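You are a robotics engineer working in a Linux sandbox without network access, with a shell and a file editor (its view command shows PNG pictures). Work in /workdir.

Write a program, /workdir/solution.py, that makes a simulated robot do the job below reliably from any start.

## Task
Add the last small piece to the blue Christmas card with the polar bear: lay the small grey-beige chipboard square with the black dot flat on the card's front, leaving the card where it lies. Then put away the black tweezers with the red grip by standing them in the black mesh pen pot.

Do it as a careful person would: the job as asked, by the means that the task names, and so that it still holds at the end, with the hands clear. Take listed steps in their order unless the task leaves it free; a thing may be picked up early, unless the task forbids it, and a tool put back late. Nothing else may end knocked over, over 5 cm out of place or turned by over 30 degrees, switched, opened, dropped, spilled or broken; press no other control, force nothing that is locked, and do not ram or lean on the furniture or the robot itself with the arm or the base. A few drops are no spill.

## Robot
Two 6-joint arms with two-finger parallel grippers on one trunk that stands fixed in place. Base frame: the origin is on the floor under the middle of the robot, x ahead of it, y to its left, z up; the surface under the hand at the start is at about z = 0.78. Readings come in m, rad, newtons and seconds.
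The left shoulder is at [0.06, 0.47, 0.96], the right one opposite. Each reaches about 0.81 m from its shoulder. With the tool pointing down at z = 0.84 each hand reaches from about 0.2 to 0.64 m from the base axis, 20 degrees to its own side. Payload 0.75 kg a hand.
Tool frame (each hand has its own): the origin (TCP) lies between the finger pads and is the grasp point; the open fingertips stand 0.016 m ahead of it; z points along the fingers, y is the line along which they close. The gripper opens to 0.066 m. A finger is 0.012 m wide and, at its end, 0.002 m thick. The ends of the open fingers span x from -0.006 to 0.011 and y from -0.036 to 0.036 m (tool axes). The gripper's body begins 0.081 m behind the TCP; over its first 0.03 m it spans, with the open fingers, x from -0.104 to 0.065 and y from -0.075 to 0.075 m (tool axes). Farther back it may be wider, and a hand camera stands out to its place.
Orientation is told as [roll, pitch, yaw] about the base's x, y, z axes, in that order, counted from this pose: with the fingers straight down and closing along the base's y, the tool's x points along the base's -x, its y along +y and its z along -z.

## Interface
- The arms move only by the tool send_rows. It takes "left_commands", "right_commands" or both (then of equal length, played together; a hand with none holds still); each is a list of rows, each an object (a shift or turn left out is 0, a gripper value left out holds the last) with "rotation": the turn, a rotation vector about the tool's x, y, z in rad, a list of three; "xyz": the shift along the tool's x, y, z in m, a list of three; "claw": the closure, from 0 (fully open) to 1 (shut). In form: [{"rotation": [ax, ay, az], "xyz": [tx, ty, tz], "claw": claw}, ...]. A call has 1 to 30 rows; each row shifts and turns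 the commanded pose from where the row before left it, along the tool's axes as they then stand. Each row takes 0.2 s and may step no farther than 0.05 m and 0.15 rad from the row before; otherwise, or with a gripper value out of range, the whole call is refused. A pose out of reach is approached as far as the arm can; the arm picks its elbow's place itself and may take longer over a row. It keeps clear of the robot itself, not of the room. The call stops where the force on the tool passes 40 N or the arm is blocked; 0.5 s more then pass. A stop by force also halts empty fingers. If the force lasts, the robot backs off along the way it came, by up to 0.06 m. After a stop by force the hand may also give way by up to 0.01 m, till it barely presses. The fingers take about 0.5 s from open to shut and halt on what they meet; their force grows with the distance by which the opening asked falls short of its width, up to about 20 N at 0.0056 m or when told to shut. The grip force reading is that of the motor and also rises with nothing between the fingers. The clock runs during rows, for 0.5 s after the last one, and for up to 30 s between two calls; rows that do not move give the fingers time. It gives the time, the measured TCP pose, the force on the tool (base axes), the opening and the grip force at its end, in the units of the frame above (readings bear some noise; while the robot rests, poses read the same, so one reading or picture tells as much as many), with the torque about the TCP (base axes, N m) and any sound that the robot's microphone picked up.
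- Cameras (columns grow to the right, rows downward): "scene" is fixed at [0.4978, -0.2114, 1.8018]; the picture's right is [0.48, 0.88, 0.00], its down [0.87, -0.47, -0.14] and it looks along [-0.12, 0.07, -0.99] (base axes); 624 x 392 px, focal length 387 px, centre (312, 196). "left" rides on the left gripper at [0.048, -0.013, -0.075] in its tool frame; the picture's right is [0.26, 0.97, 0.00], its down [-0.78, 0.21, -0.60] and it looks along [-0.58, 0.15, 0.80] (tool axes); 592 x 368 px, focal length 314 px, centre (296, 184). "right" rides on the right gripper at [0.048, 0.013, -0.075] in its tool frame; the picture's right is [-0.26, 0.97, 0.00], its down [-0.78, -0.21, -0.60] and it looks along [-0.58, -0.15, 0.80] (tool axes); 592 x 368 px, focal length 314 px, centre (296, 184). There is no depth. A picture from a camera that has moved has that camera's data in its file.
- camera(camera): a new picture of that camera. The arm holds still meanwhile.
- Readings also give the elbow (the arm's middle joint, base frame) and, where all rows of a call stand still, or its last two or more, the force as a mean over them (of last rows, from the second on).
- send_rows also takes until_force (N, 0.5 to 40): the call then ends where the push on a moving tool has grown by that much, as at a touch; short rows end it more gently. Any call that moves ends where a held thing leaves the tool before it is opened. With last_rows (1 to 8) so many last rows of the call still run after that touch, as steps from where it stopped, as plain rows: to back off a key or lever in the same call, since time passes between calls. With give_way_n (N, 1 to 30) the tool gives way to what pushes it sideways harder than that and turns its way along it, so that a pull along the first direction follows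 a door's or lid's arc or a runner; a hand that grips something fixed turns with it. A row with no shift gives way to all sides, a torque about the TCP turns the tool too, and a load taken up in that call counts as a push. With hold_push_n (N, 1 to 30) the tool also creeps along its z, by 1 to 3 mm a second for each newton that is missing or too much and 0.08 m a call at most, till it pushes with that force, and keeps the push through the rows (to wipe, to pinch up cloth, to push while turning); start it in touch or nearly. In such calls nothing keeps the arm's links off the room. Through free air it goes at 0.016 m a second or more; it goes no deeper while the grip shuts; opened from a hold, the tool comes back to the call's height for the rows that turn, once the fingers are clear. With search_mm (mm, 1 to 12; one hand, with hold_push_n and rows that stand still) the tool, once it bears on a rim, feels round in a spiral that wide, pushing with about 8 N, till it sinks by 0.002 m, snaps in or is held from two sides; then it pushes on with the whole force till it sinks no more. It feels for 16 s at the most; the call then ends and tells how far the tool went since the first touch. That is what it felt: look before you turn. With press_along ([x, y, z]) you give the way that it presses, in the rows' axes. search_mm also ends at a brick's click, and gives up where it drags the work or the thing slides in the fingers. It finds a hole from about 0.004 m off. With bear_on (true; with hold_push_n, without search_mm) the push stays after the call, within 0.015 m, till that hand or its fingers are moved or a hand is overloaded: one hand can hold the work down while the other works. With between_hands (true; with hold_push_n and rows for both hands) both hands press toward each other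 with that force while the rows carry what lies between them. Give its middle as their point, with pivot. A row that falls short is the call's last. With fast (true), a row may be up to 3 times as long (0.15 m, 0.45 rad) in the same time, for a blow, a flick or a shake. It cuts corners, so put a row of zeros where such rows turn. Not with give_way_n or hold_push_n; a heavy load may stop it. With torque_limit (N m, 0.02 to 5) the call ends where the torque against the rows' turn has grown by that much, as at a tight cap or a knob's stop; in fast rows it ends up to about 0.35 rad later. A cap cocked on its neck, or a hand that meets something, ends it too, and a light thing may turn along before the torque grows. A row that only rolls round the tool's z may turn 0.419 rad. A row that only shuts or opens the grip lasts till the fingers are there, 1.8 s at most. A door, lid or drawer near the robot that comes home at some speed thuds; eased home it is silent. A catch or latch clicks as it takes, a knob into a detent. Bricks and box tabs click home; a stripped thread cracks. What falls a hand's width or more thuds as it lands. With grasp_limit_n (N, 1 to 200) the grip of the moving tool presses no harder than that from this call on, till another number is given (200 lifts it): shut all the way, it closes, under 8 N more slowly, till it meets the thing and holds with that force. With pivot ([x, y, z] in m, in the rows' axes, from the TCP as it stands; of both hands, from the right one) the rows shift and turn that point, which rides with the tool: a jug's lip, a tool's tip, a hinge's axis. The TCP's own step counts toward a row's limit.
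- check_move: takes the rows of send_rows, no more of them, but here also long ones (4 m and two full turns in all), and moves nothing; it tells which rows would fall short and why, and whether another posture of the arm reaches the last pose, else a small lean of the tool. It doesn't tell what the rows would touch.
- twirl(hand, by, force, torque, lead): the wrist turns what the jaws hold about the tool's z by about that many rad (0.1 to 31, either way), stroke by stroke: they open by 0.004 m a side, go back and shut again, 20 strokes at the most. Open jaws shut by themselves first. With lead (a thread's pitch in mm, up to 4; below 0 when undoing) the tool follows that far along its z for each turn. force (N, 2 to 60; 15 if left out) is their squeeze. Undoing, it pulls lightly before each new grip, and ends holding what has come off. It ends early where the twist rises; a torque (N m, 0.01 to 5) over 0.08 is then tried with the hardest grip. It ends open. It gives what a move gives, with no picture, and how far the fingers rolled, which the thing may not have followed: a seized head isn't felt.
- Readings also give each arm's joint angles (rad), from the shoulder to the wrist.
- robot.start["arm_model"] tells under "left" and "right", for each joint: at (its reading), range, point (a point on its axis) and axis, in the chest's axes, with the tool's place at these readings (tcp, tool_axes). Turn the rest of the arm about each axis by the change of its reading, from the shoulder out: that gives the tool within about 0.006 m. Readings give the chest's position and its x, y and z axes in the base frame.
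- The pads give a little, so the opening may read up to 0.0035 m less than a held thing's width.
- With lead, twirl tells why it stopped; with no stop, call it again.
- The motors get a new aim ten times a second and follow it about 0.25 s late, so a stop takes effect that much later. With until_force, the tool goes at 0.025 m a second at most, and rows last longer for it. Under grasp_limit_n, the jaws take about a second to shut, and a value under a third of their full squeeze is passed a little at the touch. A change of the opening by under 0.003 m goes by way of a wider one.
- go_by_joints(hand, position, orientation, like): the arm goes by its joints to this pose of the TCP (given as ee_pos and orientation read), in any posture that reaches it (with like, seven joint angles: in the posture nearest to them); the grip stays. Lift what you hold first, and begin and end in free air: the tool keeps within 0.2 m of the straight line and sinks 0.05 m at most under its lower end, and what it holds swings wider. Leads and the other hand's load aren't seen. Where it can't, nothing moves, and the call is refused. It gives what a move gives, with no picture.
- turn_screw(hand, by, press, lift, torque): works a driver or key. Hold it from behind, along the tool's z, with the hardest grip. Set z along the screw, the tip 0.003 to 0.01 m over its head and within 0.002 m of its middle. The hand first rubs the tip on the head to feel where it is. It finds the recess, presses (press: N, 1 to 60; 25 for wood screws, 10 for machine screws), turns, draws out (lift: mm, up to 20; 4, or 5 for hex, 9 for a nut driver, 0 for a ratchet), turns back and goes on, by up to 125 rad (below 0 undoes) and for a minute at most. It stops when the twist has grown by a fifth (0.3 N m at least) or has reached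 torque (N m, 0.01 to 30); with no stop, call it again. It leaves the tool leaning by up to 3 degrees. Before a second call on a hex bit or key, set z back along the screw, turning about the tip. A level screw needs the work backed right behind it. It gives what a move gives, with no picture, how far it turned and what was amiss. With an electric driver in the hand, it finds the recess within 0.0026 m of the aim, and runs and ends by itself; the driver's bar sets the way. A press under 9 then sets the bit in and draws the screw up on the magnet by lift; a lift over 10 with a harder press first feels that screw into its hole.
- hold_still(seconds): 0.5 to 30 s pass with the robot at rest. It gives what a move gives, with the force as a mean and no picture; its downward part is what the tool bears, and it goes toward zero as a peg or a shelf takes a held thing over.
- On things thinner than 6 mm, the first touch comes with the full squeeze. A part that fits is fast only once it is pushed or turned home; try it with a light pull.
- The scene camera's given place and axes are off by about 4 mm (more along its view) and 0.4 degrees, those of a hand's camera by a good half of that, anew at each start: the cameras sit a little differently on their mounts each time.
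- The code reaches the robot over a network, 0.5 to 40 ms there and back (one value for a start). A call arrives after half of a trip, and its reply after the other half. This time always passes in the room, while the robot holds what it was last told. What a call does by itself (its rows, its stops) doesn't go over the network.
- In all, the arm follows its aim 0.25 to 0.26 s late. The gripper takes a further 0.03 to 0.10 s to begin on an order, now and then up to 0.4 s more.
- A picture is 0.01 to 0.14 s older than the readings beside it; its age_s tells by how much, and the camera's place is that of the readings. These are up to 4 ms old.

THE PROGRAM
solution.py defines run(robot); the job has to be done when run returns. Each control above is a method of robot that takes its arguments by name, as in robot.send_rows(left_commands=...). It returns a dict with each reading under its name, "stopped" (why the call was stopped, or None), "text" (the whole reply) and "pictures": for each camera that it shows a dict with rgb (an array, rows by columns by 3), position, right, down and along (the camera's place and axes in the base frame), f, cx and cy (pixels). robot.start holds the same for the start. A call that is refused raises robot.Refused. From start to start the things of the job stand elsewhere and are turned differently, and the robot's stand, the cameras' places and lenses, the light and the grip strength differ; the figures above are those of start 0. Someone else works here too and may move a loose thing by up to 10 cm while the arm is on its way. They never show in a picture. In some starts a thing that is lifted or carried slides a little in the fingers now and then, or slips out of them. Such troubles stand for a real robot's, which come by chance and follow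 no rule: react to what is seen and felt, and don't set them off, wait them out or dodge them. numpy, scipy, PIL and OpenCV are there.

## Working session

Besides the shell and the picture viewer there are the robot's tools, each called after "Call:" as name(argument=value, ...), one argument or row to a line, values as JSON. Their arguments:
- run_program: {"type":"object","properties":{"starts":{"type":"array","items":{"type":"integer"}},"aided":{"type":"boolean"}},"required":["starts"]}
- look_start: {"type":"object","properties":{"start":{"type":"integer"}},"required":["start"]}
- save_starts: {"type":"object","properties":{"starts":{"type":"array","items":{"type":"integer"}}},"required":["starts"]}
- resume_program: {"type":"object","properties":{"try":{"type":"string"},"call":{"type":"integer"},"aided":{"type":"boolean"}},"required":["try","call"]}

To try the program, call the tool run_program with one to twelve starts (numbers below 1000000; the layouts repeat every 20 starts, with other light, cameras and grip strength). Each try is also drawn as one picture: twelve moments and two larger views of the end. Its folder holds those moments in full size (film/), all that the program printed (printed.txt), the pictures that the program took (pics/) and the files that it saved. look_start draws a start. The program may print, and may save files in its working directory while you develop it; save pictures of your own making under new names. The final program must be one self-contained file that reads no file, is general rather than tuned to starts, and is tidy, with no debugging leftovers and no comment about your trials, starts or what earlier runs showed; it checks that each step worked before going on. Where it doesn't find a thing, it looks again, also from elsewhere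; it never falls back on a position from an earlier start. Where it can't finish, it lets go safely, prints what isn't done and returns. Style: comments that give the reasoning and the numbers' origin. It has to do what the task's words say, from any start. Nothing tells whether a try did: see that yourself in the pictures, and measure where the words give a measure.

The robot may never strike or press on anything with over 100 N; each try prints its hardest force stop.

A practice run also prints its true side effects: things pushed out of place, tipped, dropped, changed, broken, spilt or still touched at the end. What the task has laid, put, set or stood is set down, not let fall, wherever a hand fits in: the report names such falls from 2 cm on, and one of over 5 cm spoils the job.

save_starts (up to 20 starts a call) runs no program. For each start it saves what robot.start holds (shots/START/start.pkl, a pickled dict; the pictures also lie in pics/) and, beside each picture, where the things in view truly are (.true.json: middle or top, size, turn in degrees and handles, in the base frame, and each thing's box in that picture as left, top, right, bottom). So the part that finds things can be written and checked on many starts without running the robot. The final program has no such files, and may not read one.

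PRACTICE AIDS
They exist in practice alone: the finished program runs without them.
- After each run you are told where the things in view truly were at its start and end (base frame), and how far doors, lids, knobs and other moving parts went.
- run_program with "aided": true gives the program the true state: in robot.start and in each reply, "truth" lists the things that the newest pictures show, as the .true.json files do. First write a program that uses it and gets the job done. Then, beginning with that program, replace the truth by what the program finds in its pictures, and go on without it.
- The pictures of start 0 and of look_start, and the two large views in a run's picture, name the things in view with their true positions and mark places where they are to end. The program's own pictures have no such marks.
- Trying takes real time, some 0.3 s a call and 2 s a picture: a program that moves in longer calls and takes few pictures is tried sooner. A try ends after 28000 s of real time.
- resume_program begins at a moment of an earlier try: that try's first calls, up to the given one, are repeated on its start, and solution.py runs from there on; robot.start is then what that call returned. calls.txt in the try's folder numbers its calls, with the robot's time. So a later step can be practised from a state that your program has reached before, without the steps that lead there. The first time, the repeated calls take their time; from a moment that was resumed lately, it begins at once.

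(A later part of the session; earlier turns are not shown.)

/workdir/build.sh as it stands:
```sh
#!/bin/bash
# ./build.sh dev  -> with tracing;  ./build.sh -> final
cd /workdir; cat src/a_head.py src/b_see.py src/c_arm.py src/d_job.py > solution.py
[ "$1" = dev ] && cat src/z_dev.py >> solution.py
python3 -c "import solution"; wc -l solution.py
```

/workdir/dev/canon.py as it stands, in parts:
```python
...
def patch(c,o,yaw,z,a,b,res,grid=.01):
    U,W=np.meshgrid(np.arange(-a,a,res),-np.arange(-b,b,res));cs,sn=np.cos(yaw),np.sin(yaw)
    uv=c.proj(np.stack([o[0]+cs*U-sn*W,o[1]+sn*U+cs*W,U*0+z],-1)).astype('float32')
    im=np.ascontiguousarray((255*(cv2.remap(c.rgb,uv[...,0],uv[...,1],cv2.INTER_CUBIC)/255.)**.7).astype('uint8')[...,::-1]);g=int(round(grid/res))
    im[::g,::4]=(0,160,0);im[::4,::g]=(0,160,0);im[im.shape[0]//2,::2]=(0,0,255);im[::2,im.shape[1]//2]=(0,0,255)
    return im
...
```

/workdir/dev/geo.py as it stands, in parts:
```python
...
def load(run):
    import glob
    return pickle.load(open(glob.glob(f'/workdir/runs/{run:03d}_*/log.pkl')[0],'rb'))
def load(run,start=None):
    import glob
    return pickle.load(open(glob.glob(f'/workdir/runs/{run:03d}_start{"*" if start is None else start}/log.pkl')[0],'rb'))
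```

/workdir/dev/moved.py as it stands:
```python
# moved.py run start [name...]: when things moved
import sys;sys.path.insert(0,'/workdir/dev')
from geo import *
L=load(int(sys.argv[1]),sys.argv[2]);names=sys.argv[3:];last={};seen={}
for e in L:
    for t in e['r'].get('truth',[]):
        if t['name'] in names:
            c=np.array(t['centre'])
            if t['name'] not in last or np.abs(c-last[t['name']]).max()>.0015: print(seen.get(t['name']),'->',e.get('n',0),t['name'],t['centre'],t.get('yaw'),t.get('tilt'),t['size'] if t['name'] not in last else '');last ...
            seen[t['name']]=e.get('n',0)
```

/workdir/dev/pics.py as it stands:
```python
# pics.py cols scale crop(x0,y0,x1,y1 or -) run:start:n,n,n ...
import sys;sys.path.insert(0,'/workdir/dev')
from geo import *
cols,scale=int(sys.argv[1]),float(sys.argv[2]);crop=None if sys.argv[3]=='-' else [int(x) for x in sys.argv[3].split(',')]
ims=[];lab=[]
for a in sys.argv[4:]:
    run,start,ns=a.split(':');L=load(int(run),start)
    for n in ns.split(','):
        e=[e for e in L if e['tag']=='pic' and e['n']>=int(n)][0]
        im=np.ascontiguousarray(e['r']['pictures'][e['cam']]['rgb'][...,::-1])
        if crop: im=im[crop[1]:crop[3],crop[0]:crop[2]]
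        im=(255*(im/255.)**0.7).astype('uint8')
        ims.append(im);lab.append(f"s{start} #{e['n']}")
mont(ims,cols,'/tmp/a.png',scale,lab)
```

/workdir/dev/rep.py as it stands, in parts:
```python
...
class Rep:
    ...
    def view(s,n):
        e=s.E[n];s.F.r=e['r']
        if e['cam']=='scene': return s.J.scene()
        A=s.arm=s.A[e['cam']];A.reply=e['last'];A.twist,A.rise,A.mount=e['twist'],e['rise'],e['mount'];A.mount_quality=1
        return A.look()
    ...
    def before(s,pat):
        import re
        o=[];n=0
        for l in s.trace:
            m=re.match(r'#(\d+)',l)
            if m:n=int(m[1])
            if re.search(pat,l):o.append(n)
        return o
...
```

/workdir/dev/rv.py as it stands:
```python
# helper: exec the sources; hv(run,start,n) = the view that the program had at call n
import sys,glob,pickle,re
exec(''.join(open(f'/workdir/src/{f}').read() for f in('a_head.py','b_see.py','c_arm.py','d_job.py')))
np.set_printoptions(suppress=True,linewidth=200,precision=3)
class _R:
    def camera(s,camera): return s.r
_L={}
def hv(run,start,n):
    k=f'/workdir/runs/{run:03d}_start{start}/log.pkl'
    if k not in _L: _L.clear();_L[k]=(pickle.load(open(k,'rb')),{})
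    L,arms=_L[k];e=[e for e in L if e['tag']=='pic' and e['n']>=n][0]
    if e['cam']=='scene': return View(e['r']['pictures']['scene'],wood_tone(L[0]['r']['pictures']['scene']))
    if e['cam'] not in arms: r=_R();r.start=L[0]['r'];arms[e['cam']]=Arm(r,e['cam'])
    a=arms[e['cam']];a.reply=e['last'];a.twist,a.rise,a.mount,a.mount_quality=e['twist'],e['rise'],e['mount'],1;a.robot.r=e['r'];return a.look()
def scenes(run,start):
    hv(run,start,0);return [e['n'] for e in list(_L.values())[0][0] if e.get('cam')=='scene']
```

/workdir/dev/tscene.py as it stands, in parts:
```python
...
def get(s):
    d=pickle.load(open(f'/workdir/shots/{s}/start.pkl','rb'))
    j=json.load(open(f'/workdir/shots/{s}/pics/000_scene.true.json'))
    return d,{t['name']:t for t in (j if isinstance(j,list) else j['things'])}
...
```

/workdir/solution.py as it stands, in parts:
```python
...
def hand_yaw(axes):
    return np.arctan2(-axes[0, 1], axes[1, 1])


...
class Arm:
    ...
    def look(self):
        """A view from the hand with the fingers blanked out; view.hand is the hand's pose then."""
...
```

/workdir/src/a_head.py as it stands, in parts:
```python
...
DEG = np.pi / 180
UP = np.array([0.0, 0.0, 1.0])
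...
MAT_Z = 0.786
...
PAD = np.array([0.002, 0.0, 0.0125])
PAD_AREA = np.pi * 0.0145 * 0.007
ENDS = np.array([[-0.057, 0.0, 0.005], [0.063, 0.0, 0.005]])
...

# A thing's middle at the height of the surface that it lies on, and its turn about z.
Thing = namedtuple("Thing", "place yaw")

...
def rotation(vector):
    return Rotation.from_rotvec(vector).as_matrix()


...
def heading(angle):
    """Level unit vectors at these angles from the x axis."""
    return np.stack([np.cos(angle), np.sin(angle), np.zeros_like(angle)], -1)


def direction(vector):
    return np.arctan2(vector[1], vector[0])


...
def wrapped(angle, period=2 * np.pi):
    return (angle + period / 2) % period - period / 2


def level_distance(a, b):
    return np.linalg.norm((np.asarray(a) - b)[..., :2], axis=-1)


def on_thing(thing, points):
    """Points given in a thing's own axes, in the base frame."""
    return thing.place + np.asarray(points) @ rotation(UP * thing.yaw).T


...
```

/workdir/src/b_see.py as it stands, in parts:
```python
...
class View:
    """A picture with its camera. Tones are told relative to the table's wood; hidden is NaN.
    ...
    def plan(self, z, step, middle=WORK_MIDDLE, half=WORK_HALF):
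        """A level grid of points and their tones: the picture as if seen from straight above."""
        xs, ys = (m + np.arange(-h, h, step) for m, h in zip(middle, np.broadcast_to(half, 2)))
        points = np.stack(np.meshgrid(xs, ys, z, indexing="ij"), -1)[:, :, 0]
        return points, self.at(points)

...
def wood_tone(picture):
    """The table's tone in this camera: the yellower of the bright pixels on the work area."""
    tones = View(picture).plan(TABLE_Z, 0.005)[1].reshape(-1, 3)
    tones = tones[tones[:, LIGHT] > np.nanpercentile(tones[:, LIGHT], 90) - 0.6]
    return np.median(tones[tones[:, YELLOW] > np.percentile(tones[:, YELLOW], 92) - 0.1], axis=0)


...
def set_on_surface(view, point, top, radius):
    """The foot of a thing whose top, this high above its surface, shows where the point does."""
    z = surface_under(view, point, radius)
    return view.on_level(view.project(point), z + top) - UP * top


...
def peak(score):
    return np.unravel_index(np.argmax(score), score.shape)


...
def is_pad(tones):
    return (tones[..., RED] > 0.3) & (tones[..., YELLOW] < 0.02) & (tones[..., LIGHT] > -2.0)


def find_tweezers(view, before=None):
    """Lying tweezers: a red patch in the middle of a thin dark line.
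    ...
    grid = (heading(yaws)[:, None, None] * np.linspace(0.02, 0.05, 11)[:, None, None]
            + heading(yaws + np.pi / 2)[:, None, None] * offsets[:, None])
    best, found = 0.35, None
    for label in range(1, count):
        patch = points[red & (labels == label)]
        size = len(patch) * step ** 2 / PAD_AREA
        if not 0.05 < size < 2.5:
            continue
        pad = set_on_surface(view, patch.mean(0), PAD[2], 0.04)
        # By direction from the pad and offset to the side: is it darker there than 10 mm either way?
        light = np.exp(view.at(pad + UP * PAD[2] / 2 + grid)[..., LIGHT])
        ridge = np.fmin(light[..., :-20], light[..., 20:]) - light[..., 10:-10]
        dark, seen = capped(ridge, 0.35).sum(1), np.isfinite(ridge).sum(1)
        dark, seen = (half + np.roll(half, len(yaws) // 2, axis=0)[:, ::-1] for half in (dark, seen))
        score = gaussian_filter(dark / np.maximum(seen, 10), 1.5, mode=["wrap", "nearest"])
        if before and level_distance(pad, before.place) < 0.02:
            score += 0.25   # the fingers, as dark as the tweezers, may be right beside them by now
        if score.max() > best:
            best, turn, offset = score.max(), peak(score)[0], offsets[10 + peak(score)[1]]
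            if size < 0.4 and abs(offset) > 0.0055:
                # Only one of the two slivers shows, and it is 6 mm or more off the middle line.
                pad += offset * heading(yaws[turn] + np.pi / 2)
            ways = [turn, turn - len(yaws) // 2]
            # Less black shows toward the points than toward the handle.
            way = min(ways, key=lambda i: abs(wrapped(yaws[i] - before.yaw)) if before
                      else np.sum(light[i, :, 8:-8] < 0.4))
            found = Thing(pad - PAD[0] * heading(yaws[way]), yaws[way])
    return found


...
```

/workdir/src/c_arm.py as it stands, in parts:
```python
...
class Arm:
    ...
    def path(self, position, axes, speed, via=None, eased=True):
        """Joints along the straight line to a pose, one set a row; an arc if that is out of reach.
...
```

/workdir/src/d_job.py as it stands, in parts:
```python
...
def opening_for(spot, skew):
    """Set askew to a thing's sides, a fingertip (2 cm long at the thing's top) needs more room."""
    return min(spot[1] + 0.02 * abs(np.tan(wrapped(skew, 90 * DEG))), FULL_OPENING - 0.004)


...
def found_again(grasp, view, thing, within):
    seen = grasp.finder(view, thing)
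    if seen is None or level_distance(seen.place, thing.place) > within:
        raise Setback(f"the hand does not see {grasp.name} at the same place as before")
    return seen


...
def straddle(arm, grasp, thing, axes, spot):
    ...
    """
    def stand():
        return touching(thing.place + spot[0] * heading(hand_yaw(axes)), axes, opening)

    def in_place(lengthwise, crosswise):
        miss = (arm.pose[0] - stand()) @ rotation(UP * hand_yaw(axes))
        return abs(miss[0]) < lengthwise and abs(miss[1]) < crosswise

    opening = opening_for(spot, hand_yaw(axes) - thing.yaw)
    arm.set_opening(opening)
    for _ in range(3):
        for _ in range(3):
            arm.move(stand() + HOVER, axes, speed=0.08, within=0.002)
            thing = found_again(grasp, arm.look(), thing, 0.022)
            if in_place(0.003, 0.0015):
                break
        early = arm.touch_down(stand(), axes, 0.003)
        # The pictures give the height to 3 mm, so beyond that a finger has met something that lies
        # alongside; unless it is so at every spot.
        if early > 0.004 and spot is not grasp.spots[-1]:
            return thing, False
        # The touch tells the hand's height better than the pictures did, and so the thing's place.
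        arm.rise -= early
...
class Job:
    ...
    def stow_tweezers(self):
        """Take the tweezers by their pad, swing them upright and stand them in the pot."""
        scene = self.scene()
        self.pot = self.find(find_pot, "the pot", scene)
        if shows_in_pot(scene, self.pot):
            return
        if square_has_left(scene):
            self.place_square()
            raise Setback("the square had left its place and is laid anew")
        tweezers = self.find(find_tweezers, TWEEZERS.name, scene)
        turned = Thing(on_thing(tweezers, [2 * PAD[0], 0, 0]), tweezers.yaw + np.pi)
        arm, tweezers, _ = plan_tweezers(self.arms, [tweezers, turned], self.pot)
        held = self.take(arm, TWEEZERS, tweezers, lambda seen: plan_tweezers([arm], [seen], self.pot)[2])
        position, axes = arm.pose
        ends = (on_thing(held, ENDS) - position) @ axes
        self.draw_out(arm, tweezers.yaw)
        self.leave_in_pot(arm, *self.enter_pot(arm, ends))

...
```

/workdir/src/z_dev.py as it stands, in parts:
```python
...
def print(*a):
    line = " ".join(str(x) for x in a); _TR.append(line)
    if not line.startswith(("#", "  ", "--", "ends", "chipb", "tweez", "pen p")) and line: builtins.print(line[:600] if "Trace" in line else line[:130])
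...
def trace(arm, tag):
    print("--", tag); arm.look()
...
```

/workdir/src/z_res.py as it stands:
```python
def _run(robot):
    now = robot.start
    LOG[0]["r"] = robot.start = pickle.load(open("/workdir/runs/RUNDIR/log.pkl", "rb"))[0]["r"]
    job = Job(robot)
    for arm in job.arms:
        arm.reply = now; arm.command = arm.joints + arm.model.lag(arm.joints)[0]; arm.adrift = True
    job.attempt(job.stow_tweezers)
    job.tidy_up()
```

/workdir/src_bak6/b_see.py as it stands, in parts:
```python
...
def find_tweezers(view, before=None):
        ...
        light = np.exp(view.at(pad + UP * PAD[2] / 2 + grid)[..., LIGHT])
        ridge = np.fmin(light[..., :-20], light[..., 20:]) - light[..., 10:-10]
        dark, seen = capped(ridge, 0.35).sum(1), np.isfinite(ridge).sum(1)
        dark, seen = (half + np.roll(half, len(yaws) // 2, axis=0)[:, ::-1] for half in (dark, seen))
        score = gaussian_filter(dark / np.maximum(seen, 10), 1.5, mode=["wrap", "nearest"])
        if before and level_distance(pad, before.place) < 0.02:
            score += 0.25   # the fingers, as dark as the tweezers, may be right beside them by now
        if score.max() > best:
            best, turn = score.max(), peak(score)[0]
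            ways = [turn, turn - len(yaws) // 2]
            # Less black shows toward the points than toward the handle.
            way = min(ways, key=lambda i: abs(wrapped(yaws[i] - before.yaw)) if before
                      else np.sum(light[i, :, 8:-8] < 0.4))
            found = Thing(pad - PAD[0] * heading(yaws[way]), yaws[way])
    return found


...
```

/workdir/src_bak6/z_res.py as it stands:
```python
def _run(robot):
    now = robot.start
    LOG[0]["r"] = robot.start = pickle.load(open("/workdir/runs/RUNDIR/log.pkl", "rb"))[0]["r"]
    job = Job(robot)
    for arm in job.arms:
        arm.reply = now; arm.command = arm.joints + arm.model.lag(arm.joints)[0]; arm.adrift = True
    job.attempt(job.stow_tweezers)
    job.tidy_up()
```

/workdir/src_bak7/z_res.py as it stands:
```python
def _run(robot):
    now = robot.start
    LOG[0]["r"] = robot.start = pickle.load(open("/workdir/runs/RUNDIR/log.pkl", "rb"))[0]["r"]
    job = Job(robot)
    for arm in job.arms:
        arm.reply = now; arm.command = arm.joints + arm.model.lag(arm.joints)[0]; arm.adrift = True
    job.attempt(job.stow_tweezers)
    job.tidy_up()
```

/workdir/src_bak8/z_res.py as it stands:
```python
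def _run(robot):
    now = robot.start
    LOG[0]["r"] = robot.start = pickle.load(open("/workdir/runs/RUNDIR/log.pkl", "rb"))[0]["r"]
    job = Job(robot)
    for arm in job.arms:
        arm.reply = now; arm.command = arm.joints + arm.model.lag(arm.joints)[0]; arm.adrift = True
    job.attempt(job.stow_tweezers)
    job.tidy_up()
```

```bash
cd /workdir && cat dev/twviews.py; cat dev/tscene.py | head -40; cat > dev/tsize.py <<'EOF'
exec(open('/workdir/dev/rv.py').read())
import os
def size(v,t):
    p,tones=v.plan(MAT_Z+PAD[2],0.001,t.place,0.03); return is_pad(tones).sum()*1e-6/PAD_AREA
S=[]
for d in sorted(glob.glob('/workdir/shots/*/start.pkl')):
    s=pickle.load(open(d,'rb')); v=View(s['pictures']['scene'],wood_tone(s['pictures']['scene'])); t=find_tweezers(v)
    S.append((round(size(v,t),2) if t else -1,d.split('/')[3]))
S.sort();print(S[:8],S[len(S)//2],S[-3:])
for d in sorted(glob.glob('/workdir/runs/0[1-9]*')):
    m=re.search(r'(\d+)_start(\d+)$',d)
    if not m or not os.path.exists(d+'/log.pkl'): continue
    run,start=int(m[1]),int(m[2])
    if not re.search(r'tweezers\[[^\]]*0\.79\d\] y\S+ t(8|9|17|18)\d',open(d+'/trace.txt').read() if os.path.exists(d+'/trace.txt') else open(d+'/printed.txt').read()): continue
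    try: ss=scenes(run,start)
    except Exception: continue
    last=None
    for e in list(_L.values())[0][0]:
        for t in e['r'].get('truth',[]):
            if t['name']=='tweezers': last=t
        if e.get('cam')=='scene' and last['tilt']>30 and last['centre'][2]<0.81:
            v=hv(run,start,e['n']);t=find_tweezers(v);print(run,start,e['n'],last['tilt'],last['centre'],round(size(v,t),2) if t else None)
EOF
python3 dev/tsize.py
```

```text
# collects the hand views in which the tweezers were sought (aided runs), with true tilt, into /tmp/tw.pkl
import sys,glob,pickle,re
exec(''.join(open(f'/workdir/src/{f}').read() for f in('a_head.py','b_see.py','c_arm.py')))
class R:
    def camera(s,camera): return s.r
out=[]
for d in sorted(sum((glob.glob(f'/workdir/runs/{r}_*') for r in sys.argv[1:]),[])):
    L=pickle.load(open(d+'/log.pkl','rb'));tr=open(d+'/trace.txt').read().split('\n')
    r=R();r.start=L[0]['r'];arms={};tilt={};cur=None;before=None
    for e in L:
        for t in e['r'].get('truth',[]):
            if t['name']=='tweezers': cur=t
        tilt[e.get('n')]=cur
    for i,l in enumerate(tr):
        m=re.match(r'\s+find_tweezers \[(.*)\] y(.*)',l)
        if m: before=(np.array(m[1].split(),float)/1e3,float(m[2])*DEG)
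        if ' look ' in l and 'find_tweezers' in tr[i+1]:
            k=int(re.match(r'#(\d+)',l)[1]);e=[e for e in L if e.get('n')==k][0]
            if tilt[k] is None: continue
            a=arms.get(e['cam']) or arms.setdefault(e['cam'],Arm(r,e['cam']))
            a.reply=e['last'];a.twist,a.rise,a.mount,a.mount_quality=e['twist'],e['rise'],e['mount'],1;r.r=e['r'];v=a.look()
            v.tones=v.tones.astype('float16')
            out.append(dict(name=d.split('/')[-1].replace('_start',':')+f':{k}',v=v.__dict__,before=before,truth=tilt[k],open=a.opening))
pickle.dump(out,open('/tmp/tw.pkl','wb'));print(len(out))
# scene finders on all saved starts and on the first picture of all aided runs; prints only outliers
import sys,time,pickle,glob,json,os
exec(open('/workdir/src/a_head.py').read()+open('/workdir/src/b_see.py').read())
cv2.setNumThreads(1)
np.set_printoptions(suppress=True,linewidth=200,precision=2)
def cases():
    for s in sorted(int(x.split('/')[-1]) for x in glob.glob('/workdir/shots/*')):
        yield s
def get(s):
    d=pickle.load(open(f'/workdir/shots/{s}/start.pkl','rb'))
    j=json.load(open(f'/workdir/shots/{s}/pics/000_scene.true.json'))
    return d,{t['name']:t for t in (j if isinstance(j,list) else j['things'])}
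F=dict(s=('chipboard square',find_square),c=('card front',find_card),p=('pen pot',find_pot),t=('tweezers',find_tweezers))
def one(s):
    d,T=get(s);p=d['pictures']['scene'];v=View(p,wood_tone(p));out=[];bad=False
    for k in sys.argv[1]:
        n,f=F[k];r=f(v);q=T.get(n)
        if q is None: out.append(n[:4]+' hidden '+('none' if r is None else str(r.place)));bad|=r is not None;continue
        if r is None: out.append(n[:4]+' NONE');bad=True;continue
        yaw=q['yaw']*DEG if 'yaw' in q else np.arctan2(q['axis'][1],q['axis'][0])+np.pi/2
        e=(r.place-q['centre'])[:2]*1e3;dy=wrapped(r.yaw-yaw+np.pi*(k=='t'),np.pi/2 if k=='s' else 2*np.pi)/DEG*(k!='p')
        if np.linalg.norm(e)>(30 if k=='t' else 22) or abs(dy)>12 or (r.place[2]>.783)!=(k=='t'):
            bad=True;out.append('%s %.0f %.0f z%.3f %.0fd'%(n[:4],*e,r.place[2],dy))
    return f'{s} '+' | '.join(out) if bad else None
if __name__=='__main__':
    from multiprocessing import Pool
    S=[int(a) for a in sys.argv[2:]] or list(cases())
    with Pool(2) as P:
        for r in P.imap(one,S):
            if r: print(r)
    print(len(S),'starts')
[(np.float64(1.06), '2092'), (np.float64(1.08), '2072'), (np.float64(1.11), '2114'), (np.float64(1.14), '13'), (np.float64(1.14), '2080'), (np.float64(1.15), '2051'), (np.float64(1.15), '2052'), (np.float64(1.15), '2060')] (np.float64(1.24), '2076') [(np.float64(1.42), '2049'), (np.float64(1.42), '2095'), (np.float64(1.43), '2063')]
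10 1 145 180 [0.679, -0.186, 0.795] 1.27
10 1 200 179 [0.669, -0.198, 0.795] 1.26
10 1 244 90 [0.691, -0.183, 0.794] 0.2
10 1 245 90 [0.691, -0.183, 0.794] 0.19
13 32 157 90 [0.719, -0.168, 0.794] None
13 32 158 90 [0.719, -0.168, 0.794] None
13 32 167 90 [0.719, -0.168, 0.794] None
13 32 168 90 [0.719, -0.168, 0.794] None
13 32 177 90 [0.719, -0.168, 0.794] None
13 32 178 90 [0.719, -0.168, 0.794] None
13 32 179 90 [0.719, -0.168, 0.794] None
13 32 188 90 [0.719, -0.168, 0.794] None
13 32 189 90 [0.719, -0.168, 0.794] None
13 32 190 90 [0.719, -0.168, 0.794] None
13 32 219 90 [0.719, -0.168, 0.794] 0.14
13 32 220 90 [0.719, -0.168, 0.794] 0.16
13 32 221 90 [0.719, -0.168, 0.794] 0.19
13 32 222 90 [0.719, -0.168, 0.794] 0.17
14 46 126 180 [0.683, -0.141, 0.795] 1.37
22 105 1 178 [0.654, -0.213, 0.795] 1.26
22 105 7 178 [0.654, -0.213, 0.795] 1.22
22 105 13 178 [0.654, -0.213, 0.795] 1.25
22 105 19 178 [0.654, -0.213, 0.795] 1.25
22 105 25 178 [0.654, -0.213, 0.795] 1.24
22 105 31 178 [0.654, -0.213, 0.795] 1.25
22 105 37 178 [0.654, -0.213, 0.795] 1.25
22 105 43 178 [0.654, -0.213, 0.795] 1.25
22 105 49 178 [0.654, -0.213, 0.795] 1.25
23 105 1 178 [0.654, -0.213, 0.795] 1.27
23 105 39 179 [0.669, -0.201, 0.795] 1.23
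23 105 40 179 [0.669, -0.201, 0.795] 1.24
23 105 70 179 [0.669, -0.201, 0.795] 1.23
24 105 1 178 [0.654, -0.213, 0.795] 1.27
24 105 58 179 [0.655, -0.234, 0.795] 1.17
26 105 1 178 [0.654, -0.213, 0.795] 1.27
27 105 1 90 [0.65, -0.232, 0.794] 0.2
28 105 1 178 [0.654, -0.213, 0.795] 1.27
31 141 159 90 [0.617, -0.319, 0.794] 0.26
31 141 171 90 [0.623, -0.315, 0.794] 0.06
31 141 184 90 [0.624, -0.316, 0.794] 0.18
38 156 83 91 [0.661, -0.168, 0.794] 0.29
38 156 117 91 [0.663, -0.166, 0.794] 0.21
43 156 1 91 [0.661, -0.168, 0.794] 0.31
43 156 147 90 [0.639, -0.152, 0.794] 0.29
43 156 163 90 [0.639, -0.152, 0.794] 0.24
```

```bash
cd /workdir && python3 - <<'EOF'
import sys
sys.path.insert(0,'/workdir/dev'); from sub import sub
sub('a_head.py',[('''PAD_AREA = ''','''PAD_ON_EDGE = np.array([0.002, 0.0055, 0.008])      # after a fall there may be one to either side
PAD_AREA = '''),
('''# A thing's middle at the height of the surface that it lies on, and its turn about z.
Thing = namedtuple("Thing", "place yaw")''','''# A thing's middle at the height of the surface that it lies on, its turn about z, and how it lies.
Thing = namedtuple("Thing", "place yaw on_edge", defaults=[False])''')])
sub('b_see.py',[('''        pad = set_on_surface(view, patch.mean(0), PAD[2], 0.04)
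''','''        # From above, a third of a pad shows at most when they lie on edge.
        on_edge = before.on_edge if before else size < 0.6
        ahead, aside, top = PAD_ON_EDGE if on_edge else PAD
        pad = set_on_surface(view, patch.mean(0), top, 0.04)
        unmoved = before and level_distance(pad, before.place) < 0.02
'''),
('''        if before and level_distance(pad, before.place) < 0.02:
            score''','''        if unmoved:
            score'''),
('''            best, turn, offset = score.max(), peak(score)[0], offsets[10 + peak(score)[1]]
            if size < 0.4 and abs(offset) > 0.0055:
                # Only one of the two slivers shows, and it is 6 mm or more off the middle line.
                pad += offset * heading(yaws[turn] + np.pi / 2)
''','''            best, turn = score.max(), peak(score)[0]
'''),
('''            found = Thing(pad - PAD[0] * heading(yaws[way]), yaws[way])
''','''            # On edge their curved ends stand up, which a low camera takes for a turn.
            yaw = before.yaw if on_edge and unmoved else yaws[way]
            # And from 3 degrees to one side, only the pad on that side shows.
            side = np.clip(np.sin(direction(view.position - pad) - yaw) / (3 * DEG), -1, 1)
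            found = Thing(on_thing(Thing(pad, yaw), [-ahead, -side * aside, 0]), yaw, on_edge)
''')])
sub('d_job.py',[('''turned = Thing(on_thing(tweezers, [2 * PAD[0], 0, 0]), tweezers.yaw + np.pi)''','''turned = Thing(on_thing(tweezers, [2 * PAD[0], 0, 0]), tweezers.yaw + np.pi, tweezers.on_edge)''')])
EOF
cat > dev/tedge.py <<'EOF'
exec(open('/workdir/dev/rv.py').read())
for a in sys.argv[1:]:
    run,start=map(int,a.split(':'));hv(run,start,0);L=list(_L.values())[0][0]
    tr=open(f'/workdir/runs/{run:03d}_start{start}/trace.txt').read().split('\n');T={};cur=None
    for e in L:
        for t in e['r'].get('truth',[]):
            if t['name']=='tweezers': cur=t
        T[e.get('n')]=cur
    def old(l):
        m=re.match(r'\s+find_tweezers \[(.*)\] y(.*)',l); return m and Thing(np.array(m[1].split(),float)/1e3,float(m[2])*DEG)
    for i,l in enumerate(tr[:-1]):
        if ' look ' in l and 'find_tweezers' in tr[i+1]:
            k=int(re.match(r'#(\d+)',l)[1]);t=T[k]
            if not t or not 60<t['tilt']<120: continue
            yaw=t['yaw']*DEG+np.pi;b=Thing(np.r_[t['centre'][:2],MAT_Z],yaw,True);v=hv(run,start,k);n=find_tweezers(v,b);o=old(tr[i+1])
            f=lambda x:'none' if x is None else '%5.1f %5.1f %4.0f'%(*((x.place-b.place)@rotation(UP*yaw)*1e3)[:2],wrapped(x.yaw-yaw)/DEG)
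            print(a,k,'camz %.0f'%((v.position[2]-MAT_Z)*1e3),'old',f(o),'| new',f(n))
EOF
python3 dev/tedge.py 38:156 43:156 31:141 27:105
```

```text
38:156 86 camz 112 old -11.2   2.3   -1 | new  -1.8   0.9    0
38:156 88 camz 80 old -11.8   7.6   15 | new  -1.0   0.6    0
38:156 93 camz 58 old  -9.6   9.1   29 | new  -0.1   2.6    0
38:156 96 camz 56 old -10.6   9.0   29 | new  -1.3   2.6    0
38:156 99 camz 43 old  -7.9   8.9   25 | new   6.4   2.2    0
38:156 120 camz 112 old -10.0   1.9    0 | new  -0.7   0.7    0
38:156 122 camz 82 old -10.4   1.6    0 | new   0.1   0.4    0
38:156 125 camz 58 old  -8.0   7.3   16 | new   1.1   0.2    0
38:156 127 camz 55 old  -6.1   7.6   20 | new   3.6  -0.1    0
38:156 130 camz 43 old -10.7   8.3   17 | new   1.9  -1.4    0
43:156 4 camz 112 old -12.4   2.4   -1 | new  -3.0   1.1    0
43:156 6 camz 81 old -11.7   1.8   -1 | new  -0.9   0.2    0
43:156 10 camz 57 old  -6.4   7.6   15 | new   3.4   0.4    0
43:156 13 camz 56 old  -5.4   8.0   19 | new   4.2   0.3    0
43:156 17 camz 57 old  -8.3   8.2   21 | new   0.5   0.7    0
43:156 20 camz 43 old  -8.7  14.1   20 | new   7.1  -0.3    0
43:156 22 camz 57 old -10.4  13.3   24 | new   1.5   0.4    0
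43:156 24 camz 56 old -11.8  13.7   22 | new   0.1   0.5    0
43:156 30 camz 56 old  -9.5   8.2   24 | new  -0.7   0.4    0
43:156 32 camz 56 old -10.3   8.2   24 | new  -1.9   0.9    0
43:156 35 camz 44 old  -9.9  13.4   20 | new   4.5  -0.9    0
43:156 38 camz 58 old  -9.2   8.1   22 | new  -1.1   0.5    0
43:156 41 camz 42 old -10.6  14.0   20 | new   4.0  -0.6    0
43:156 43 camz 57 old  -9.5   9.1   24 | new  -1.1   1.0    0
43:156 45 camz 56 old -10.1   8.9   22 | new  -1.7   1.2    0
43:156 48 camz 43 old  -8.2   8.5   20 | new   4.2  -0.5    0
43:156 58 camz 56 old -15.9   4.3   -8 | new  -7.5   2.8    0
43:156 61 camz 56 old  -9.5   1.7   -4 | new   0.1   0.2    0
43:156 63 camz 57 old -12.4   2.0   -4 | new  -4.1   0.8    0
43:156 66 camz 43 old -15.2  13.1   24 | new  -1.1   0.6    0
43:156 69 camz 57 old  -9.2   7.5   26 | new  -0.8   0.6    0
43:156 74 camz 53 old  -9.9   7.6   24 | new  -1.3   0.6    0
43:156 78 camz 55 old -10.1   7.5   26 | new  -1.8   0.7    0
43:156 81 camz 42 old -10.9  13.4   21 | new   3.5  -0.3    0
43:156 83 camz 55 old  -9.5   7.5   23 | new  -0.9   0.2    0
43:156 85 camz 57 old  -8.9   7.2   25 | new  -1.0   0.3    0
43:156 88 camz 43 old -12.0   7.1   23 | new  -0.8  -0.5    0
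43:156 99 camz 56 old -13.3   3.1  -10 | new  -4.6   1.1    0
43:156 102 camz 55 old -14.4   2.4   -8 | new  -5.9   0.9    0
43:156 105 camz 43 old -13.3   2.6   -8 | new  -1.4   0.9    0
43:156 120 camz 56 old -12.7   8.9   13 | new  -1.0   1.4    0
43:156 122 camz 56 old -12.8   8.8   15 | new  -1.0   1.1    0
43:156 125 camz 43 old -13.9   9.2   15 | new   2.8   0.8    0
43:156 127 camz 55 old -12.6   9.4   15 | new  -0.5   1.7    0
43:156 130 camz 43 old -13.8   8.6   20 | new   3.2   0.7    0
43:156 150 camz 110 old -10.8   7.4   20 | new  -1.3   0.9    0
43:156 152 camz 81 old -11.9   7.5   20 | new  -1.4   0.6    0
43:156 155 camz 57 old   6.0   3.1    2 | new  17.3  -1.7    0
43:156 159 camz 56 old none | new none
43:156 166 camz 113 old -10.7   1.3    0 | new  -1.2   0.1    0
43:156 168 camz 81 old -11.1   1.1    0 | new  -0.4   0.0    0
43:156 171 camz 57 old  -6.6   6.5   16 | new   2.8  -0.4    0
43:156 174 camz 56 old  -5.4   6.6   22 | new   4.0  -1.0    0
43:156 177 camz 42 old  -8.8   8.7   18 | new   4.5   0.2    0
31:141 162 camz 114 old -36.2   4.3    0 | new -28.3  -2.9    2
31:141 164 camz 83 old -43.7   8.7    0 | new -33.8   1.6    2
31:141 167 camz 71 old none | new  18.9  -3.6   -3
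31:141 174 camz 112 old -36.0   5.6    1 | new -27.9  -1.9    1
31:141 176 camz 83 old -42.0   7.6    1 | new -32.1   0.3    1
31:141 180 camz 68 old none | new  13.9  -4.6    0
31:141 187 camz 113 old -39.0   7.4    1 | new -31.0   0.2    3
31:141 189 camz 83 old -45.3  10.6    1 | new -35.2   3.3    3
31:141 192 camz 57 old  -9.8   7.2   24 | new   0.4  -1.0    0
31:141 194 camz 57 old  -5.5   7.5  -34 | new   2.7  -4.8    0
27:105 5 camz 112 old  -6.1   1.8    0 | new   3.2  -4.9    0
27:105 7 camz 82 old -10.1   0.6   -2 | new  -0.3  -6.8    0
27:105 10 camz 56 old  -8.7  -2.5   22 | new   0.4  -9.4    0
27:105 12 camz 57 old  -6.2  -2.6   -6 | new   2.9 -10.3    0
27:105 15 camz 42 old  -9.2  -3.3   18 | new   3.1 -10.9    0
```

```bash
cd /workdir && python3 - <<'EOF'
import sys
sys.path.insert(0,'/workdir/dev'); from sub import sub
sub('d_job.py',[('''    opening = opening_for(spot, hand_yaw(axes) - thing.yaw)
''','''    def seen_anew():
        return thing._replace(place=found_again(grasp, arm.look(), thing, 0.022).place)

    opening = opening_for(spot, hand_yaw(axes) - thing.yaw)
'''),
('''            thing = found_again(grasp, arm.look(), thing, 0.022)
            if in_place(0.003''','''            thing = seen_anew()
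            if in_place(0.003'''),
('''            thing = found_again(grasp, arm.look(), thing, 0.022)
        if in_place(0.0065''','''            thing = seen_anew()
        if in_place(0.0065''')])
EOF
./build.sh dev; sed -e s/RUNDIR/038_start156/ src/z_res.py >> solution.py
```

```text
1457 solution.py
```

Call:
resume_program(
  try="038_start156",
  call=82,
  aided=true,
)

```text
start 156: the program ran to its end; ended at 450 s after 169 calls; force stops 0; side effects: pick/cap was pushed out of place; picture: runs/044_start156/film.png
truly, at the start (base frame, m): chipboard square middle [0.395, 0.216, 0.781], turned 119.0 degrees; tweezers middle [0.688, -0.139, 0.791], turned -99.0 degrees; pen pot middle [0.413, -0.351, 0.829], turned 176.0 degrees; card front middle [0.403, 0.032, 0.782], turned to -0.0 degrees (shut 0.0, open 172.0); ribbon bow middle [0.428, 0.013, 0.786], turned to -0.0 degrees (shut -4.0, open 60.0); ribbon bow middle [0.457, 0.005, 0.783], turned to -4.5 degrees (shut -9.0, open 60.0); pointed paper snowflake middle [0.608, -0.28, 0.786], turned -82.0 degrees; pick cap middle [0.641, -0.179, 0.791], turned 69.0 degrees; feathery paper snowflake middle [0.637, -0.132, 0.786], turned -72.0 degrees; wax pick middle [0.587, 0.063, 0.79], turned 99.0 degrees; pointed paper snowflake middle [0.661, -0.178, 0.786], turned -70.0 degrees; tweezer grip middle [0.686, -0.146, 0.796], turned to -0.0 degrees (shut 0.0, open 4.0)
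truly, at the end (base frame, m): chipboard square middle [0.386, 0.027, 0.785], turned 141.0 degrees; tweezers middle [0.406, -0.348, 0.831], turned -144.0 degrees; pen pot middle [0.413, -0.351, 0.829], turned 176.0 degrees; tweezer grip middle [0.407, -0.351, 0.839], turned to -0.0 degrees (shut 0.0, open 4.0); card offcut middle [0.525, 0.644, 0.784], turned -95.0 degrees; card offcut middle [0.525, 0.668, 0.784], turned -91.0 degrees; scrap tray middle [0.525, 0.68, 0.792], turned -90.0 degrees
truly, parts that move: card front turns from 0 (shut) to 172 (open) degrees: -0 at the start, -0 to -0 on the way, -0 at the end; ribbon bow turns from -4 (shut) to 60 (open) degrees: -0 at the start, -0 to -0 on the way, -0 at the end; ribbon bow turns from -9 (shut) to 60 (open) degrees: -4.5 at the start, -4.5 to -4.5 on the way, -4.5 at the end; tweezer grip turns from 0 (shut) to 4 (open) degrees: -0 at the start, -0 to 3.6 on the way, -0 at the end; sequin box lid turns from 0 (shut) to 150 (open) degrees: -0 at the start, -0 to -0 on the way, -0 at the end; heat tool switch slides from 0 (shut) to 11 (open) mm: 0 at the start, 0 to 0 on the way, 0 at the end; ribbon bow turns from -9 (shut) to 60 (open) degrees: -4.4 at the start, -4.4 to -4.4 on the way, -4.4 at the end; ribbon bow turns from -4 (shut) to 60 (open) degrees: -3.3 at the start, -3.3 to -3.3 on the way, -3.3 at the end
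Setback: the hand does not see the tweezers at the same place as before
Setback: the hand does not see the tweezers at the same place as before
Setback: stopped in row 5 (right hand): the held thing left the tool; the commanded pose is now the measured one
```

```bash
cd /workdir && cut -c1-220 runs/044_start156/trace.txt | sed -n 12,200p | grep "touch_down\|grip\|tweezers\[\|Setb"; python3 dev/moved.py 44 156 "pick cap"
```

```text
#14(2) t173.2 r touch_down to [ 0.657  -0.1736  0.8074] err [2.6 2.1 9.6] deg [ 1.2 -0.3 -0.6] F [-14.8, -4.6, 4.1] w28.4/0.1  tweezers[0.662, -0.168, 0.794] y-98.0 t92
#15(1) t174.8 r move to [ 0.6596 -0.1715  0.83  ] err [1.8 0.2 1.1] deg [ 0.1 -0.5 -0.2] F [14.4, 4.3, -8.0] w28.4/0.1  tweezers[0.663, -0.168, 0.794] y-98.0 t92
#21(2) t184.5 r touch_down to [ 0.6598 -0.1663  0.8072] err [0.8 3.3 6.8] deg [ 0.7 -0.3 -0.2] F [-19.8, -5.6, 3.8] w25.2/0.1  tweezers[0.663, -0.168, 0.794] y-99.0 t92
#28(2) t194.6 r touch_down to [ 0.6606 -0.1604  0.807 ] err [0.2 3.4 4.7] deg [ 0.4  0.  -0.2] F [-26.0, -8.1, 3.0] w22.4/0.0  tweezers[0.663, -0.168, 0.794] y-100.0 t92
#39(2) t210.2 r touch_down to [ 0.6634 -0.154   0.807 ] err [0.7 3.6 4.9] deg [0.5 0.1 0.3] F [-27.8, -8.4, 2.5] w22.4/0.1  
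#50(2) t228.0 r touch_down to [ 0.6553 -0.1894  0.807 ] err [ 5.1 -1.2  8.7] deg [ 1.  -1.1 -0.6] F [-16.1, -4.2, 2.1] w21.8/0.0  tweezers[0.665, -0.169, 0.794] y-102.0 t92
Setback: the hand does not see the tweezers at the same place as before
Setback: the hand does not see the tweezers at the same place as before
#93(2) t321.4 r touch_down to [ 0.6617 -0.1703  0.8073] err [ 3.2 -0.9  1.4] deg [ 0.1 -0.5 -0.1] F [0.1, -0.7, 1.2] w27.2/0.0  tweezers[0.666, -0.169, 0.794] y-103.0 t92
#102(2) t333.9 r touch_down to [ 0.6601 -0.1748  0.8073] err [ 0.1 -0.4 -0.3] deg [-0.   0.1  0. ] F [-0.1, -1.0, 2.4] w27.2/0.6  
#110(2) t342.9 r touch_down to [ 0.6596 -0.1753  0.8073] err [0.6 0.1 0.4] deg [-0.  -0.3  0.1] F [9.7, 3.0, 1.1] w27.2/0.8  
#114(1) t346.6 r set_opening  w9.0/25.4  tweezers[0.665, -0.169, 0.794] y-105.0 t98
#115(1) t347.5 r set_opening  w9.6/5.1  tweezers[0.666, -0.169, 0.794] y-105.0 t98
#116(3) t348.4 r grip  w9.8/5.8  
#117(1) t349.3 r grip  w9.6/5.8  
#118(1) t351.7 r move to [ 0.6616 -0.1741  0.8263] err [0.3 0.8 3.4] deg [ 0.  -0.3  0.1] F [-1.1, -0.9, 1.1] w0.0/11.4 ! tweezers[0.68, -0.165, 0.791] y-107.0 t1
Setback: stopped in row 5 (right hand): the held thing left the tool; the commanded pose is now the measured one
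#119(1) t352.6 r grip  w0.0/11.9  
#140(2) t401.2 r touch_down to [ 0.6752 -0.1714  0.8073] err [2.7 1.6 2.1] deg [ 0.1 -0.5 -0.1] F [-24.1, -8.8, 2.1] w27.0/0.0  
#149(3) t414.4 r touch_down to [ 0.672  -0.1754  0.8073] err [ 1.4  1.3 -1.4] deg [ 0.4 -0.1 -0.2] F [-16.2, -4.6, 1.4] w27.0/0.1  
#152(1) t417.1 r set_opening  w15.2/3.3  tweezers[0.68, -0.165, 0.791] y-107.0 t3
#153(2) t418.0 r grip  w15.2/3.1  
#155(2) t419.9 r grip  w14.6/8.5  
#156(1) t421.4 r move to [ 0.6748 -0.1729  0.8282] err [-0.1  0.4 -0.6] deg [0.  0.1 0. ] F [5.6, 2.4, -8.8] w14.6/8.5  tweezers[0.68, -0.165, 0.809] y-107.0 t2
#157(1) t425.6 r move to [ 0.6228 -0.295   0.864 ] err [-1.3 -1.1  0. ] deg [-0.2  0.1 -0.3] F [-1.2, -1.7, -9.2] w14.4/7.5  tweezers[0.622, -0.302, 0.844] y-110.0 t43
#158(1) t431.0 r move to [ 0.4498 -0.3391  0.9801] err [-1.2 -0.8 -0.8] deg [ 0.2  0.3 -0.1] F [25.8, 7.5, 2.7] w14.4/7.6  tweezers[0.436, -0.343, 0.964] y-158.0 t64
#160(1) t435.3 r move to [ 0.4172 -0.3489  0.8991] err [-0.5  1.   2.1] deg [ 0.1 -0.2 -0.2] F [4.9, 0.8, 5.6] w14.4/7.7  tweezers[0.404, -0.351, 0.886] y-158.0 t64
#162(1) t437.5 r move to [ 0.4085 -0.352   0.8671] err [-0.1  1.1 -0.1] deg [ 0.1 -0.2 -0.2] F [4.3, 1.6, 6.0] w14.4/7.4  tweezers[0.395, -0.354, 0.851] y-158.0 t64
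#163(1) t439.0 r set_opening  w21.4/0.1  tweezers[0.406, -0.348, 0.831] y-144.0 t66
None -> 0 pick cap [0.641, -0.179, 0.791] 69.0 90 [0.01, 0.01, 0.038]
12 -> 13 pick cap [0.643, -0.177, 0.791] -162.0 90 
26 -> 27 pick cap [0.644, -0.172, 0.801] -92.0 56 
28 -> 29 pick cap [0.648, -0.174, 0.791] -9.0 90 
37 -> 38 pick cap [0.648, -0.171, 0.797] -97.0 68 
38 -> 39 pick cap [0.648, -0.172, 0.791] 45.0 90 
48 -> 49 pick cap [0.65, -0.172, 0.791] 166.0 90 
50 -> 51 pick cap [0.647, -0.171, 0.791] 136.0 90 
91 -> 92 pick cap [0.624, -0.17, 0.791] 169.0 90 
```

```bash
cd /workdir && ./build.sh dev; ls runs/019_start105/log.pkl runs/028_start105/log.pkl; sed -e s/RUNDIR/028_start105/ src/z_res.py >> solution.py; grep -h touch_down runs/030_start134/trace.txt runs/038_start152/trace.txt | cut -c1-150
```

```text
1457 solution.py
runs/019_start105/log.pkl
runs/028_start105/log.pkl
#14(3) t28.2 l touch_down to [0.3829 0.1982 0.7977] err [-0.8 -0.  -1.6] deg [-0.1  0.1  0.2] F [-5.1, 3.2, 5.5] w50.1/0.5  
#39(3) t67.0 l touch_down to [0.3822 0.1989 0.7977] err [ 0.8  0.3 -1.5] deg [ 0.1 -0.1  0.5] F [-1.5, 0.6, 7.4] w50.4/1.0  
#49(3) t82.6 l touch_down to [0.3859 0.0009 0.8027] err [ 0.9 -0.6 -1.6] deg [-0.1  0.  -0.1] F [-11.7, 17.5, 0.2] w35.3/9.2  chipboar[0.387, 0.004, 0
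#71(2) t124.1 r touch_down to [ 0.6853 -0.1913  0.8074] err [-0.1 -1.1  1.8] deg [ 0.4  0.3 -0.2] F [-18.8, -5.4, 2.3] w28.0/0.3  
#104(2) t183.9 r touch_down to [ 0.6526 -0.2349  0.8073] err [1.5 0.2 0.6] deg [ 0.2 -0.3 -0.3] F [-9.7, -2.8, 0.6] w26.0/0.2  
#14(3) t29.1 l touch_down to [0.3905 0.2249 0.7977] err [-0.7 -0.5 -1.2] deg [-0.1 -0.2 -0. ] F [1.1, 1.0, 8.7] w49.7/0.0  
#41(2) t73.7 l touch_down to [0.3888 0.1864 0.7977] err [ 0.1 -0.2 -0.7] deg [0.  0.1 0.1] F [-0.1, -1.3, 6.0] w50.4/1.1  
#68(2) t118.5 l touch_down to [0.3877 0.1271 0.7977] err [ 0.7  0.1 -0.5] deg [ 0.1 -0.3  0. ] F [-0.5, 0.4, 3.5] w50.6/1.3  
#77(2) t130.4 l touch_down to [0.3811 0.0142 0.8027] err [ 0.4 -0.8 -0.3] deg [-0.2 -0.3 -0. ] F [1.8, -4.9, 1.0] w35.5/8.9  chipboar[0.378, 0.013, 0.
#101(2) t173.7 r touch_down to [ 0.6855 -0.1949  0.8074] err [-0.5  0.8  2. ] deg [0.4 0.2 0.2] F [11.9, 3.3, 0.4] w28.1/0.4  
#126(2) t220.4 r touch_down to [ 0.6585 -0.2561  0.8073] err [1.9 1.5 1.6] deg [ 0.1 -0.5  0. ] F [-8.5, -1.1, 0.9] w27.2/0.1  
```

Call:
resume_program(
  try="019_start105",
  call=62,
  aided=true,
)

```text
start 105: the program ran to its end; ended at 304 s after 107 calls; force stops 0; side effects: snowflake was pushed out of place; picture: runs/045_start105/film.png
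truly, at the start (base frame, m): chipboard square middle [0.388, 0.221, 0.781], turned 165.0 degrees; tweezers middle [0.688, -0.189, 0.791], turned -99.0 degrees; pen pot middle [0.441, -0.239, 0.829], turned -70.0 degrees; ribbon bow middle [0.372, -0.069, 0.786], turned to -0.0 degrees (shut -4.0, open 60.0); ribbon bow middle [0.347, -0.086, 0.783], turned to -4.5 degrees (shut -9.0, open 60.0); card front middle [0.402, -0.063, 0.782], turned to -0.0 degrees (shut 0.0, open 172.0); wax pick middle [0.587, 0.013, 0.79], turned 99.0 degrees
truly, at the end (base frame, m): chipboard square middle [0.411, -0.054, 0.785], turned 104.0 degrees; tweezers middle [0.438, -0.23, 0.831], turned 167.0 degrees; pen pot middle [0.439, -0.237, 0.829], turned -71.0 degrees; filming light switch middle [0.45, 0.531, 1.257], slid to -0.0 (shut 0.0, open 0.01); card offcut middle [0.525, 0.594, 0.784], turned -95.0 degrees; card offcut middle [0.525, 0.618, 0.784], turned -91.0 degrees; scrap tray middle [0.525, 0.63, 0.792], turned -90.0 degrees; card offcut middle [0.525, 0.642, 0.784], turned -87.0 degrees; tweezer grip middle [0.435, -0.234, 0.838], turned to -0.0 degrees (shut 0.0, open 4.0); card offcut middle [0.525, 0.666, 0.784], turned -83.0 degrees
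truly, parts that move: ribbon bow turns from -4 (shut) to 60 (open) degrees: -0 at the start, -4 to -0 on the way, -4 at the end; ribbon bow turns from -9 (shut) to 60 (open) degrees: -4.5 at the start, -4.5 to -4.5 on the way, -4.5 at the end; card front turns from 0 (shut) to 172 (open) degrees: -0 at the start, -0 to -0 on the way, -0 at the end; filming light switch slides from 0 (shut) to 10 (open) mm: -0 at the start, -0 to -0 on the way, -0 at the end; tweezer grip turns from 0 (shut) to 4 (open) degrees: -0 at the start, -0 to 0.8 on the way, -0 at the end; sequin box lid turns from 0 (shut) to 150 (open) degrees: -0 at the start, -0 to -0 on the way, -0 at the end
Setback: stopped in row 7 (right hand): the held thing left the tool; the commanded pose is now the measured one
Setback: stopped in row 10 (right hand): the held thing left the tool; the commanded pose is now the measured one
```

```bash
cd /workdir && cut -c1-220 runs/045_start105/trace.txt | sed -n 12,200p | grep "touch_down\|grip\|Setb"; python3 dev/moved.py 45 105 "pick cap"; grep -B3 -A3 "40 N\|force" runs/038_start152/trace.txt | cut -c1-220
```

```text
#13(2) t147.0 r touch_down to [ 0.6562 -0.2207  0.8073] err [2.7 3.4 7.9] deg [ 0.9 -0.7 -0.7] F [2.3, 1.3, 2.5] w26.7/0.1  tweezers[0.654, -0.214, 0.795] y-100.0 t179
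#21(2) t160.9 r touch_down to [ 0.6582 -0.2139  0.8071] err [1.7 3.6 4.8] deg [ 0.9 -0.4 -0.3] F [-3.9, -1.2, 1.0] w24.0/0.1  
#27(2) t169.8 r touch_down to [ 0.6589 -0.2094  0.8069] err [ 1.4 -0.   1.6] deg [ 0.5 -0.3 -0.4] F [12.7, 2.6, 1.5] w21.3/0.6  
#32(2) t174.4 r grip  w8.4/4.5  
#34(2) t176.3 r grip  w6.6/18.5  
Setback: stopped in row 7 (right hand): the held thing left the tool; the commanded pose is now the measured one
#36(1) t178.9 r grip  w0.0/26.2  
#57(2) t221.2 r touch_down to [ 0.6503 -0.2217  0.8064] err [2.9 0.3 1.8] deg [-0.  -0.8 -0.1] F [2.6, 0.3, 2.6] w27.0/0.1  
#63(2) t226.2 r grip  w15.0/3.0  
#64(1) t227.1 r grip  w14.7/9.3  
Setback: stopped in row 10 (right hand): the held thing left the tool; the commanded pose is now the measured one
#67(1) t231.8 r grip  w0.0/0.1  
#87(2) t269.9 r touch_down to [ 0.6134 -0.2505  0.8064] err [0.7 1.7 1.5] deg [ 0.3 -0.3 -0.2] F [-0.8, -1.7, 2.5] w27.0/0.0  
#91(2) t273.4 r grip  w15.0/2.7  
#92(1) t274.4 r grip  w14.7/8.8  
None -> 4 pick cap [0.638, -0.228, 0.791] 51.0 90 [0.01, 0.01, 0.038]
11 -> 12 pick cap [0.637, -0.23, 0.792] -95.0 85 
19 -> 20 pick cap [0.638, -0.226, 0.799] -101.0 61 
21 -> 22 pick cap [0.617, -0.216, 0.791] 155.0 90 
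65 -> 66 pick cap [0.615, -0.214, 0.791] 147.0 90 
89 -> 90 pick cap [0.616, -0.212, 0.791] 148.0 90 
```

```bash
cd /workdir && cat dev/moved.py; python3 dev/moved.py 45 105 "pointed paper snowflake" | tail -22;  python3 dev/moved.py 45 105 "feathery paper snowflake" | tail; cut -c1-220 runs/045_start105/trace.txt | grep "tweezers\[" | cut -c1-30,100-220 ; python3 dev/pics.py 3 0.9 - 45:105:6,28,50,58,80,88,95
```

```text
# moved.py run start [name...]: when things moved
import sys;sys.path.insert(0,'/workdir/dev')
from geo import *
L=load(int(sys.argv[1]),sys.argv[2]);names=sys.argv[3:];last={};seen={}
for e in L:
    for t in e['r'].get('truth',[]):
        if t['name'] in names:
            c=np.array(t['centre'])
            if t['name'] not in last or np.abs(c-last[t['name']]).max()>.0015: print(seen.get(t['name']),'->',e.get('n',0),t['name'],t['centre'],t.get('yaw'),t.get('tilt'),t['size'] if t['name'] not in last else '');last[t['name']]=c
            seen[t['name']]=e.get('n',0)
None -> 4 pointed paper snowflake [0.662, -0.227, 0.786] -69.0 1 [0.021, 0.018, 0.0]
30 -> 31 pointed paper snowflake [0.698, -0.283, 0.786] 101.0 0 
54 -> 78 pointed paper snowflake [0.608, -0.33, 0.786] -82.0 0 
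78 -> 78 pointed paper snowflake [0.698, -0.283, 0.786] 101.0 0 
78 -> 79 pointed paper snowflake [0.608, -0.33, 0.786] -82.0 0 
79 -> 79 pointed paper snowflake [0.698, -0.283, 0.786] 101.0 0 
79 -> 80 pointed paper snowflake [0.608, -0.33, 0.786] -82.0 0 
80 -> 80 pointed paper snowflake [0.698, -0.283, 0.786] 101.0 0 
80 -> 81 pointed paper snowflake [0.608, -0.33, 0.786] -82.0 0 
81 -> 81 pointed paper snowflake [0.698, -0.283, 0.786] 101.0 0 
81 -> 82 pointed paper snowflake [0.608, -0.33, 0.786] -82.0 0 
82 -> 82 pointed paper snowflake [0.698, -0.283, 0.786] 101.0 0 
96 -> 105 pointed paper snowflake [0.608, -0.33, 0.786] -82.0 0 
None -> 4 feathery paper snowflake [0.637, -0.182, 0.786] -72.0 0 [0.02, 0.018, 0.0]
chipboar[0.411, -0.054, 0.785]-0.239, 0.829] y-70.0 t0
#13(2) t147.0 r touch_down to .3, 1.3, 2.5] w26.7/0.1  tweezers[0.654, -0.214, 0.795] y-100.0 t179
#14(1) t148.6 r move to [ 0.65, 1.7, -8.7] w27.0/0.1  tweezers[0.654, -0.214, 0.795] y-100.0 t178
#22(1) t163.5 r move to [ 0.65-2.0, 0.0] w24.0/0.0  tweezers[0.654, -0.214, 0.795] y-100.0 t179
#31(1) t173.5 r set_opening  w
#33(1) t175.3 r set_opening  w
#34(1) t176.3 r set_opening  w
#35(1) t178.0 r move to [ 0.66, -0.6, 0.0] w0.0/25.8 ! tweezers[0.649, -0.214, 0.79] y-112.0 t0
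#62(1) t225.3 r set_opening  w
#65(1) t228.4 r move to [ 0.65, -0.2, -8.8] w14.7/9.5  tweezers[0.651, -0.215, 0.806] y-118.0 t1
#66(1) t230.9 r move to [ 0.59-2.1, 1.9] w0.0/0.1 ! tweezers[0.611, -0.243, 0.79] y-110.0 t0
#90(1) t272.5 r set_opening  w
#93(1) t275.7 r move to [ 0.61 1.7, -8.7] w14.7/9.1  tweezers[0.611, -0.242, 0.806] y-113.0 t4
#94(1) t278.2 r move to [ 0.55, 1.6, -5.5] w14.7/8.9  tweezers[0.556, -0.325, 0.912] y-114.0 t4
#96(2) t285.8 r move to [ 0.47, 6.0, 2.7] w14.7/9.2  tweezers[0.466, -0.263, 0.966] y138.0 t59
#98(1) t290.1 r move to [ 0.43 -0.5, 5.6] w14.7/9.2  tweezers[0.429, -0.228, 0.891] y139.0 t59
#100(1) t292.0 r move to [ 0.4, 0.7, 5.8] w14.7/9.0  tweezers[0.425, -0.223, 0.856] y140.0 t60 pen pot[0.44, -0.238, 0.829] y-70.0 t0
#101(1) t293.2 r set_opening  .237, 0.829] y-71.0 t0
```

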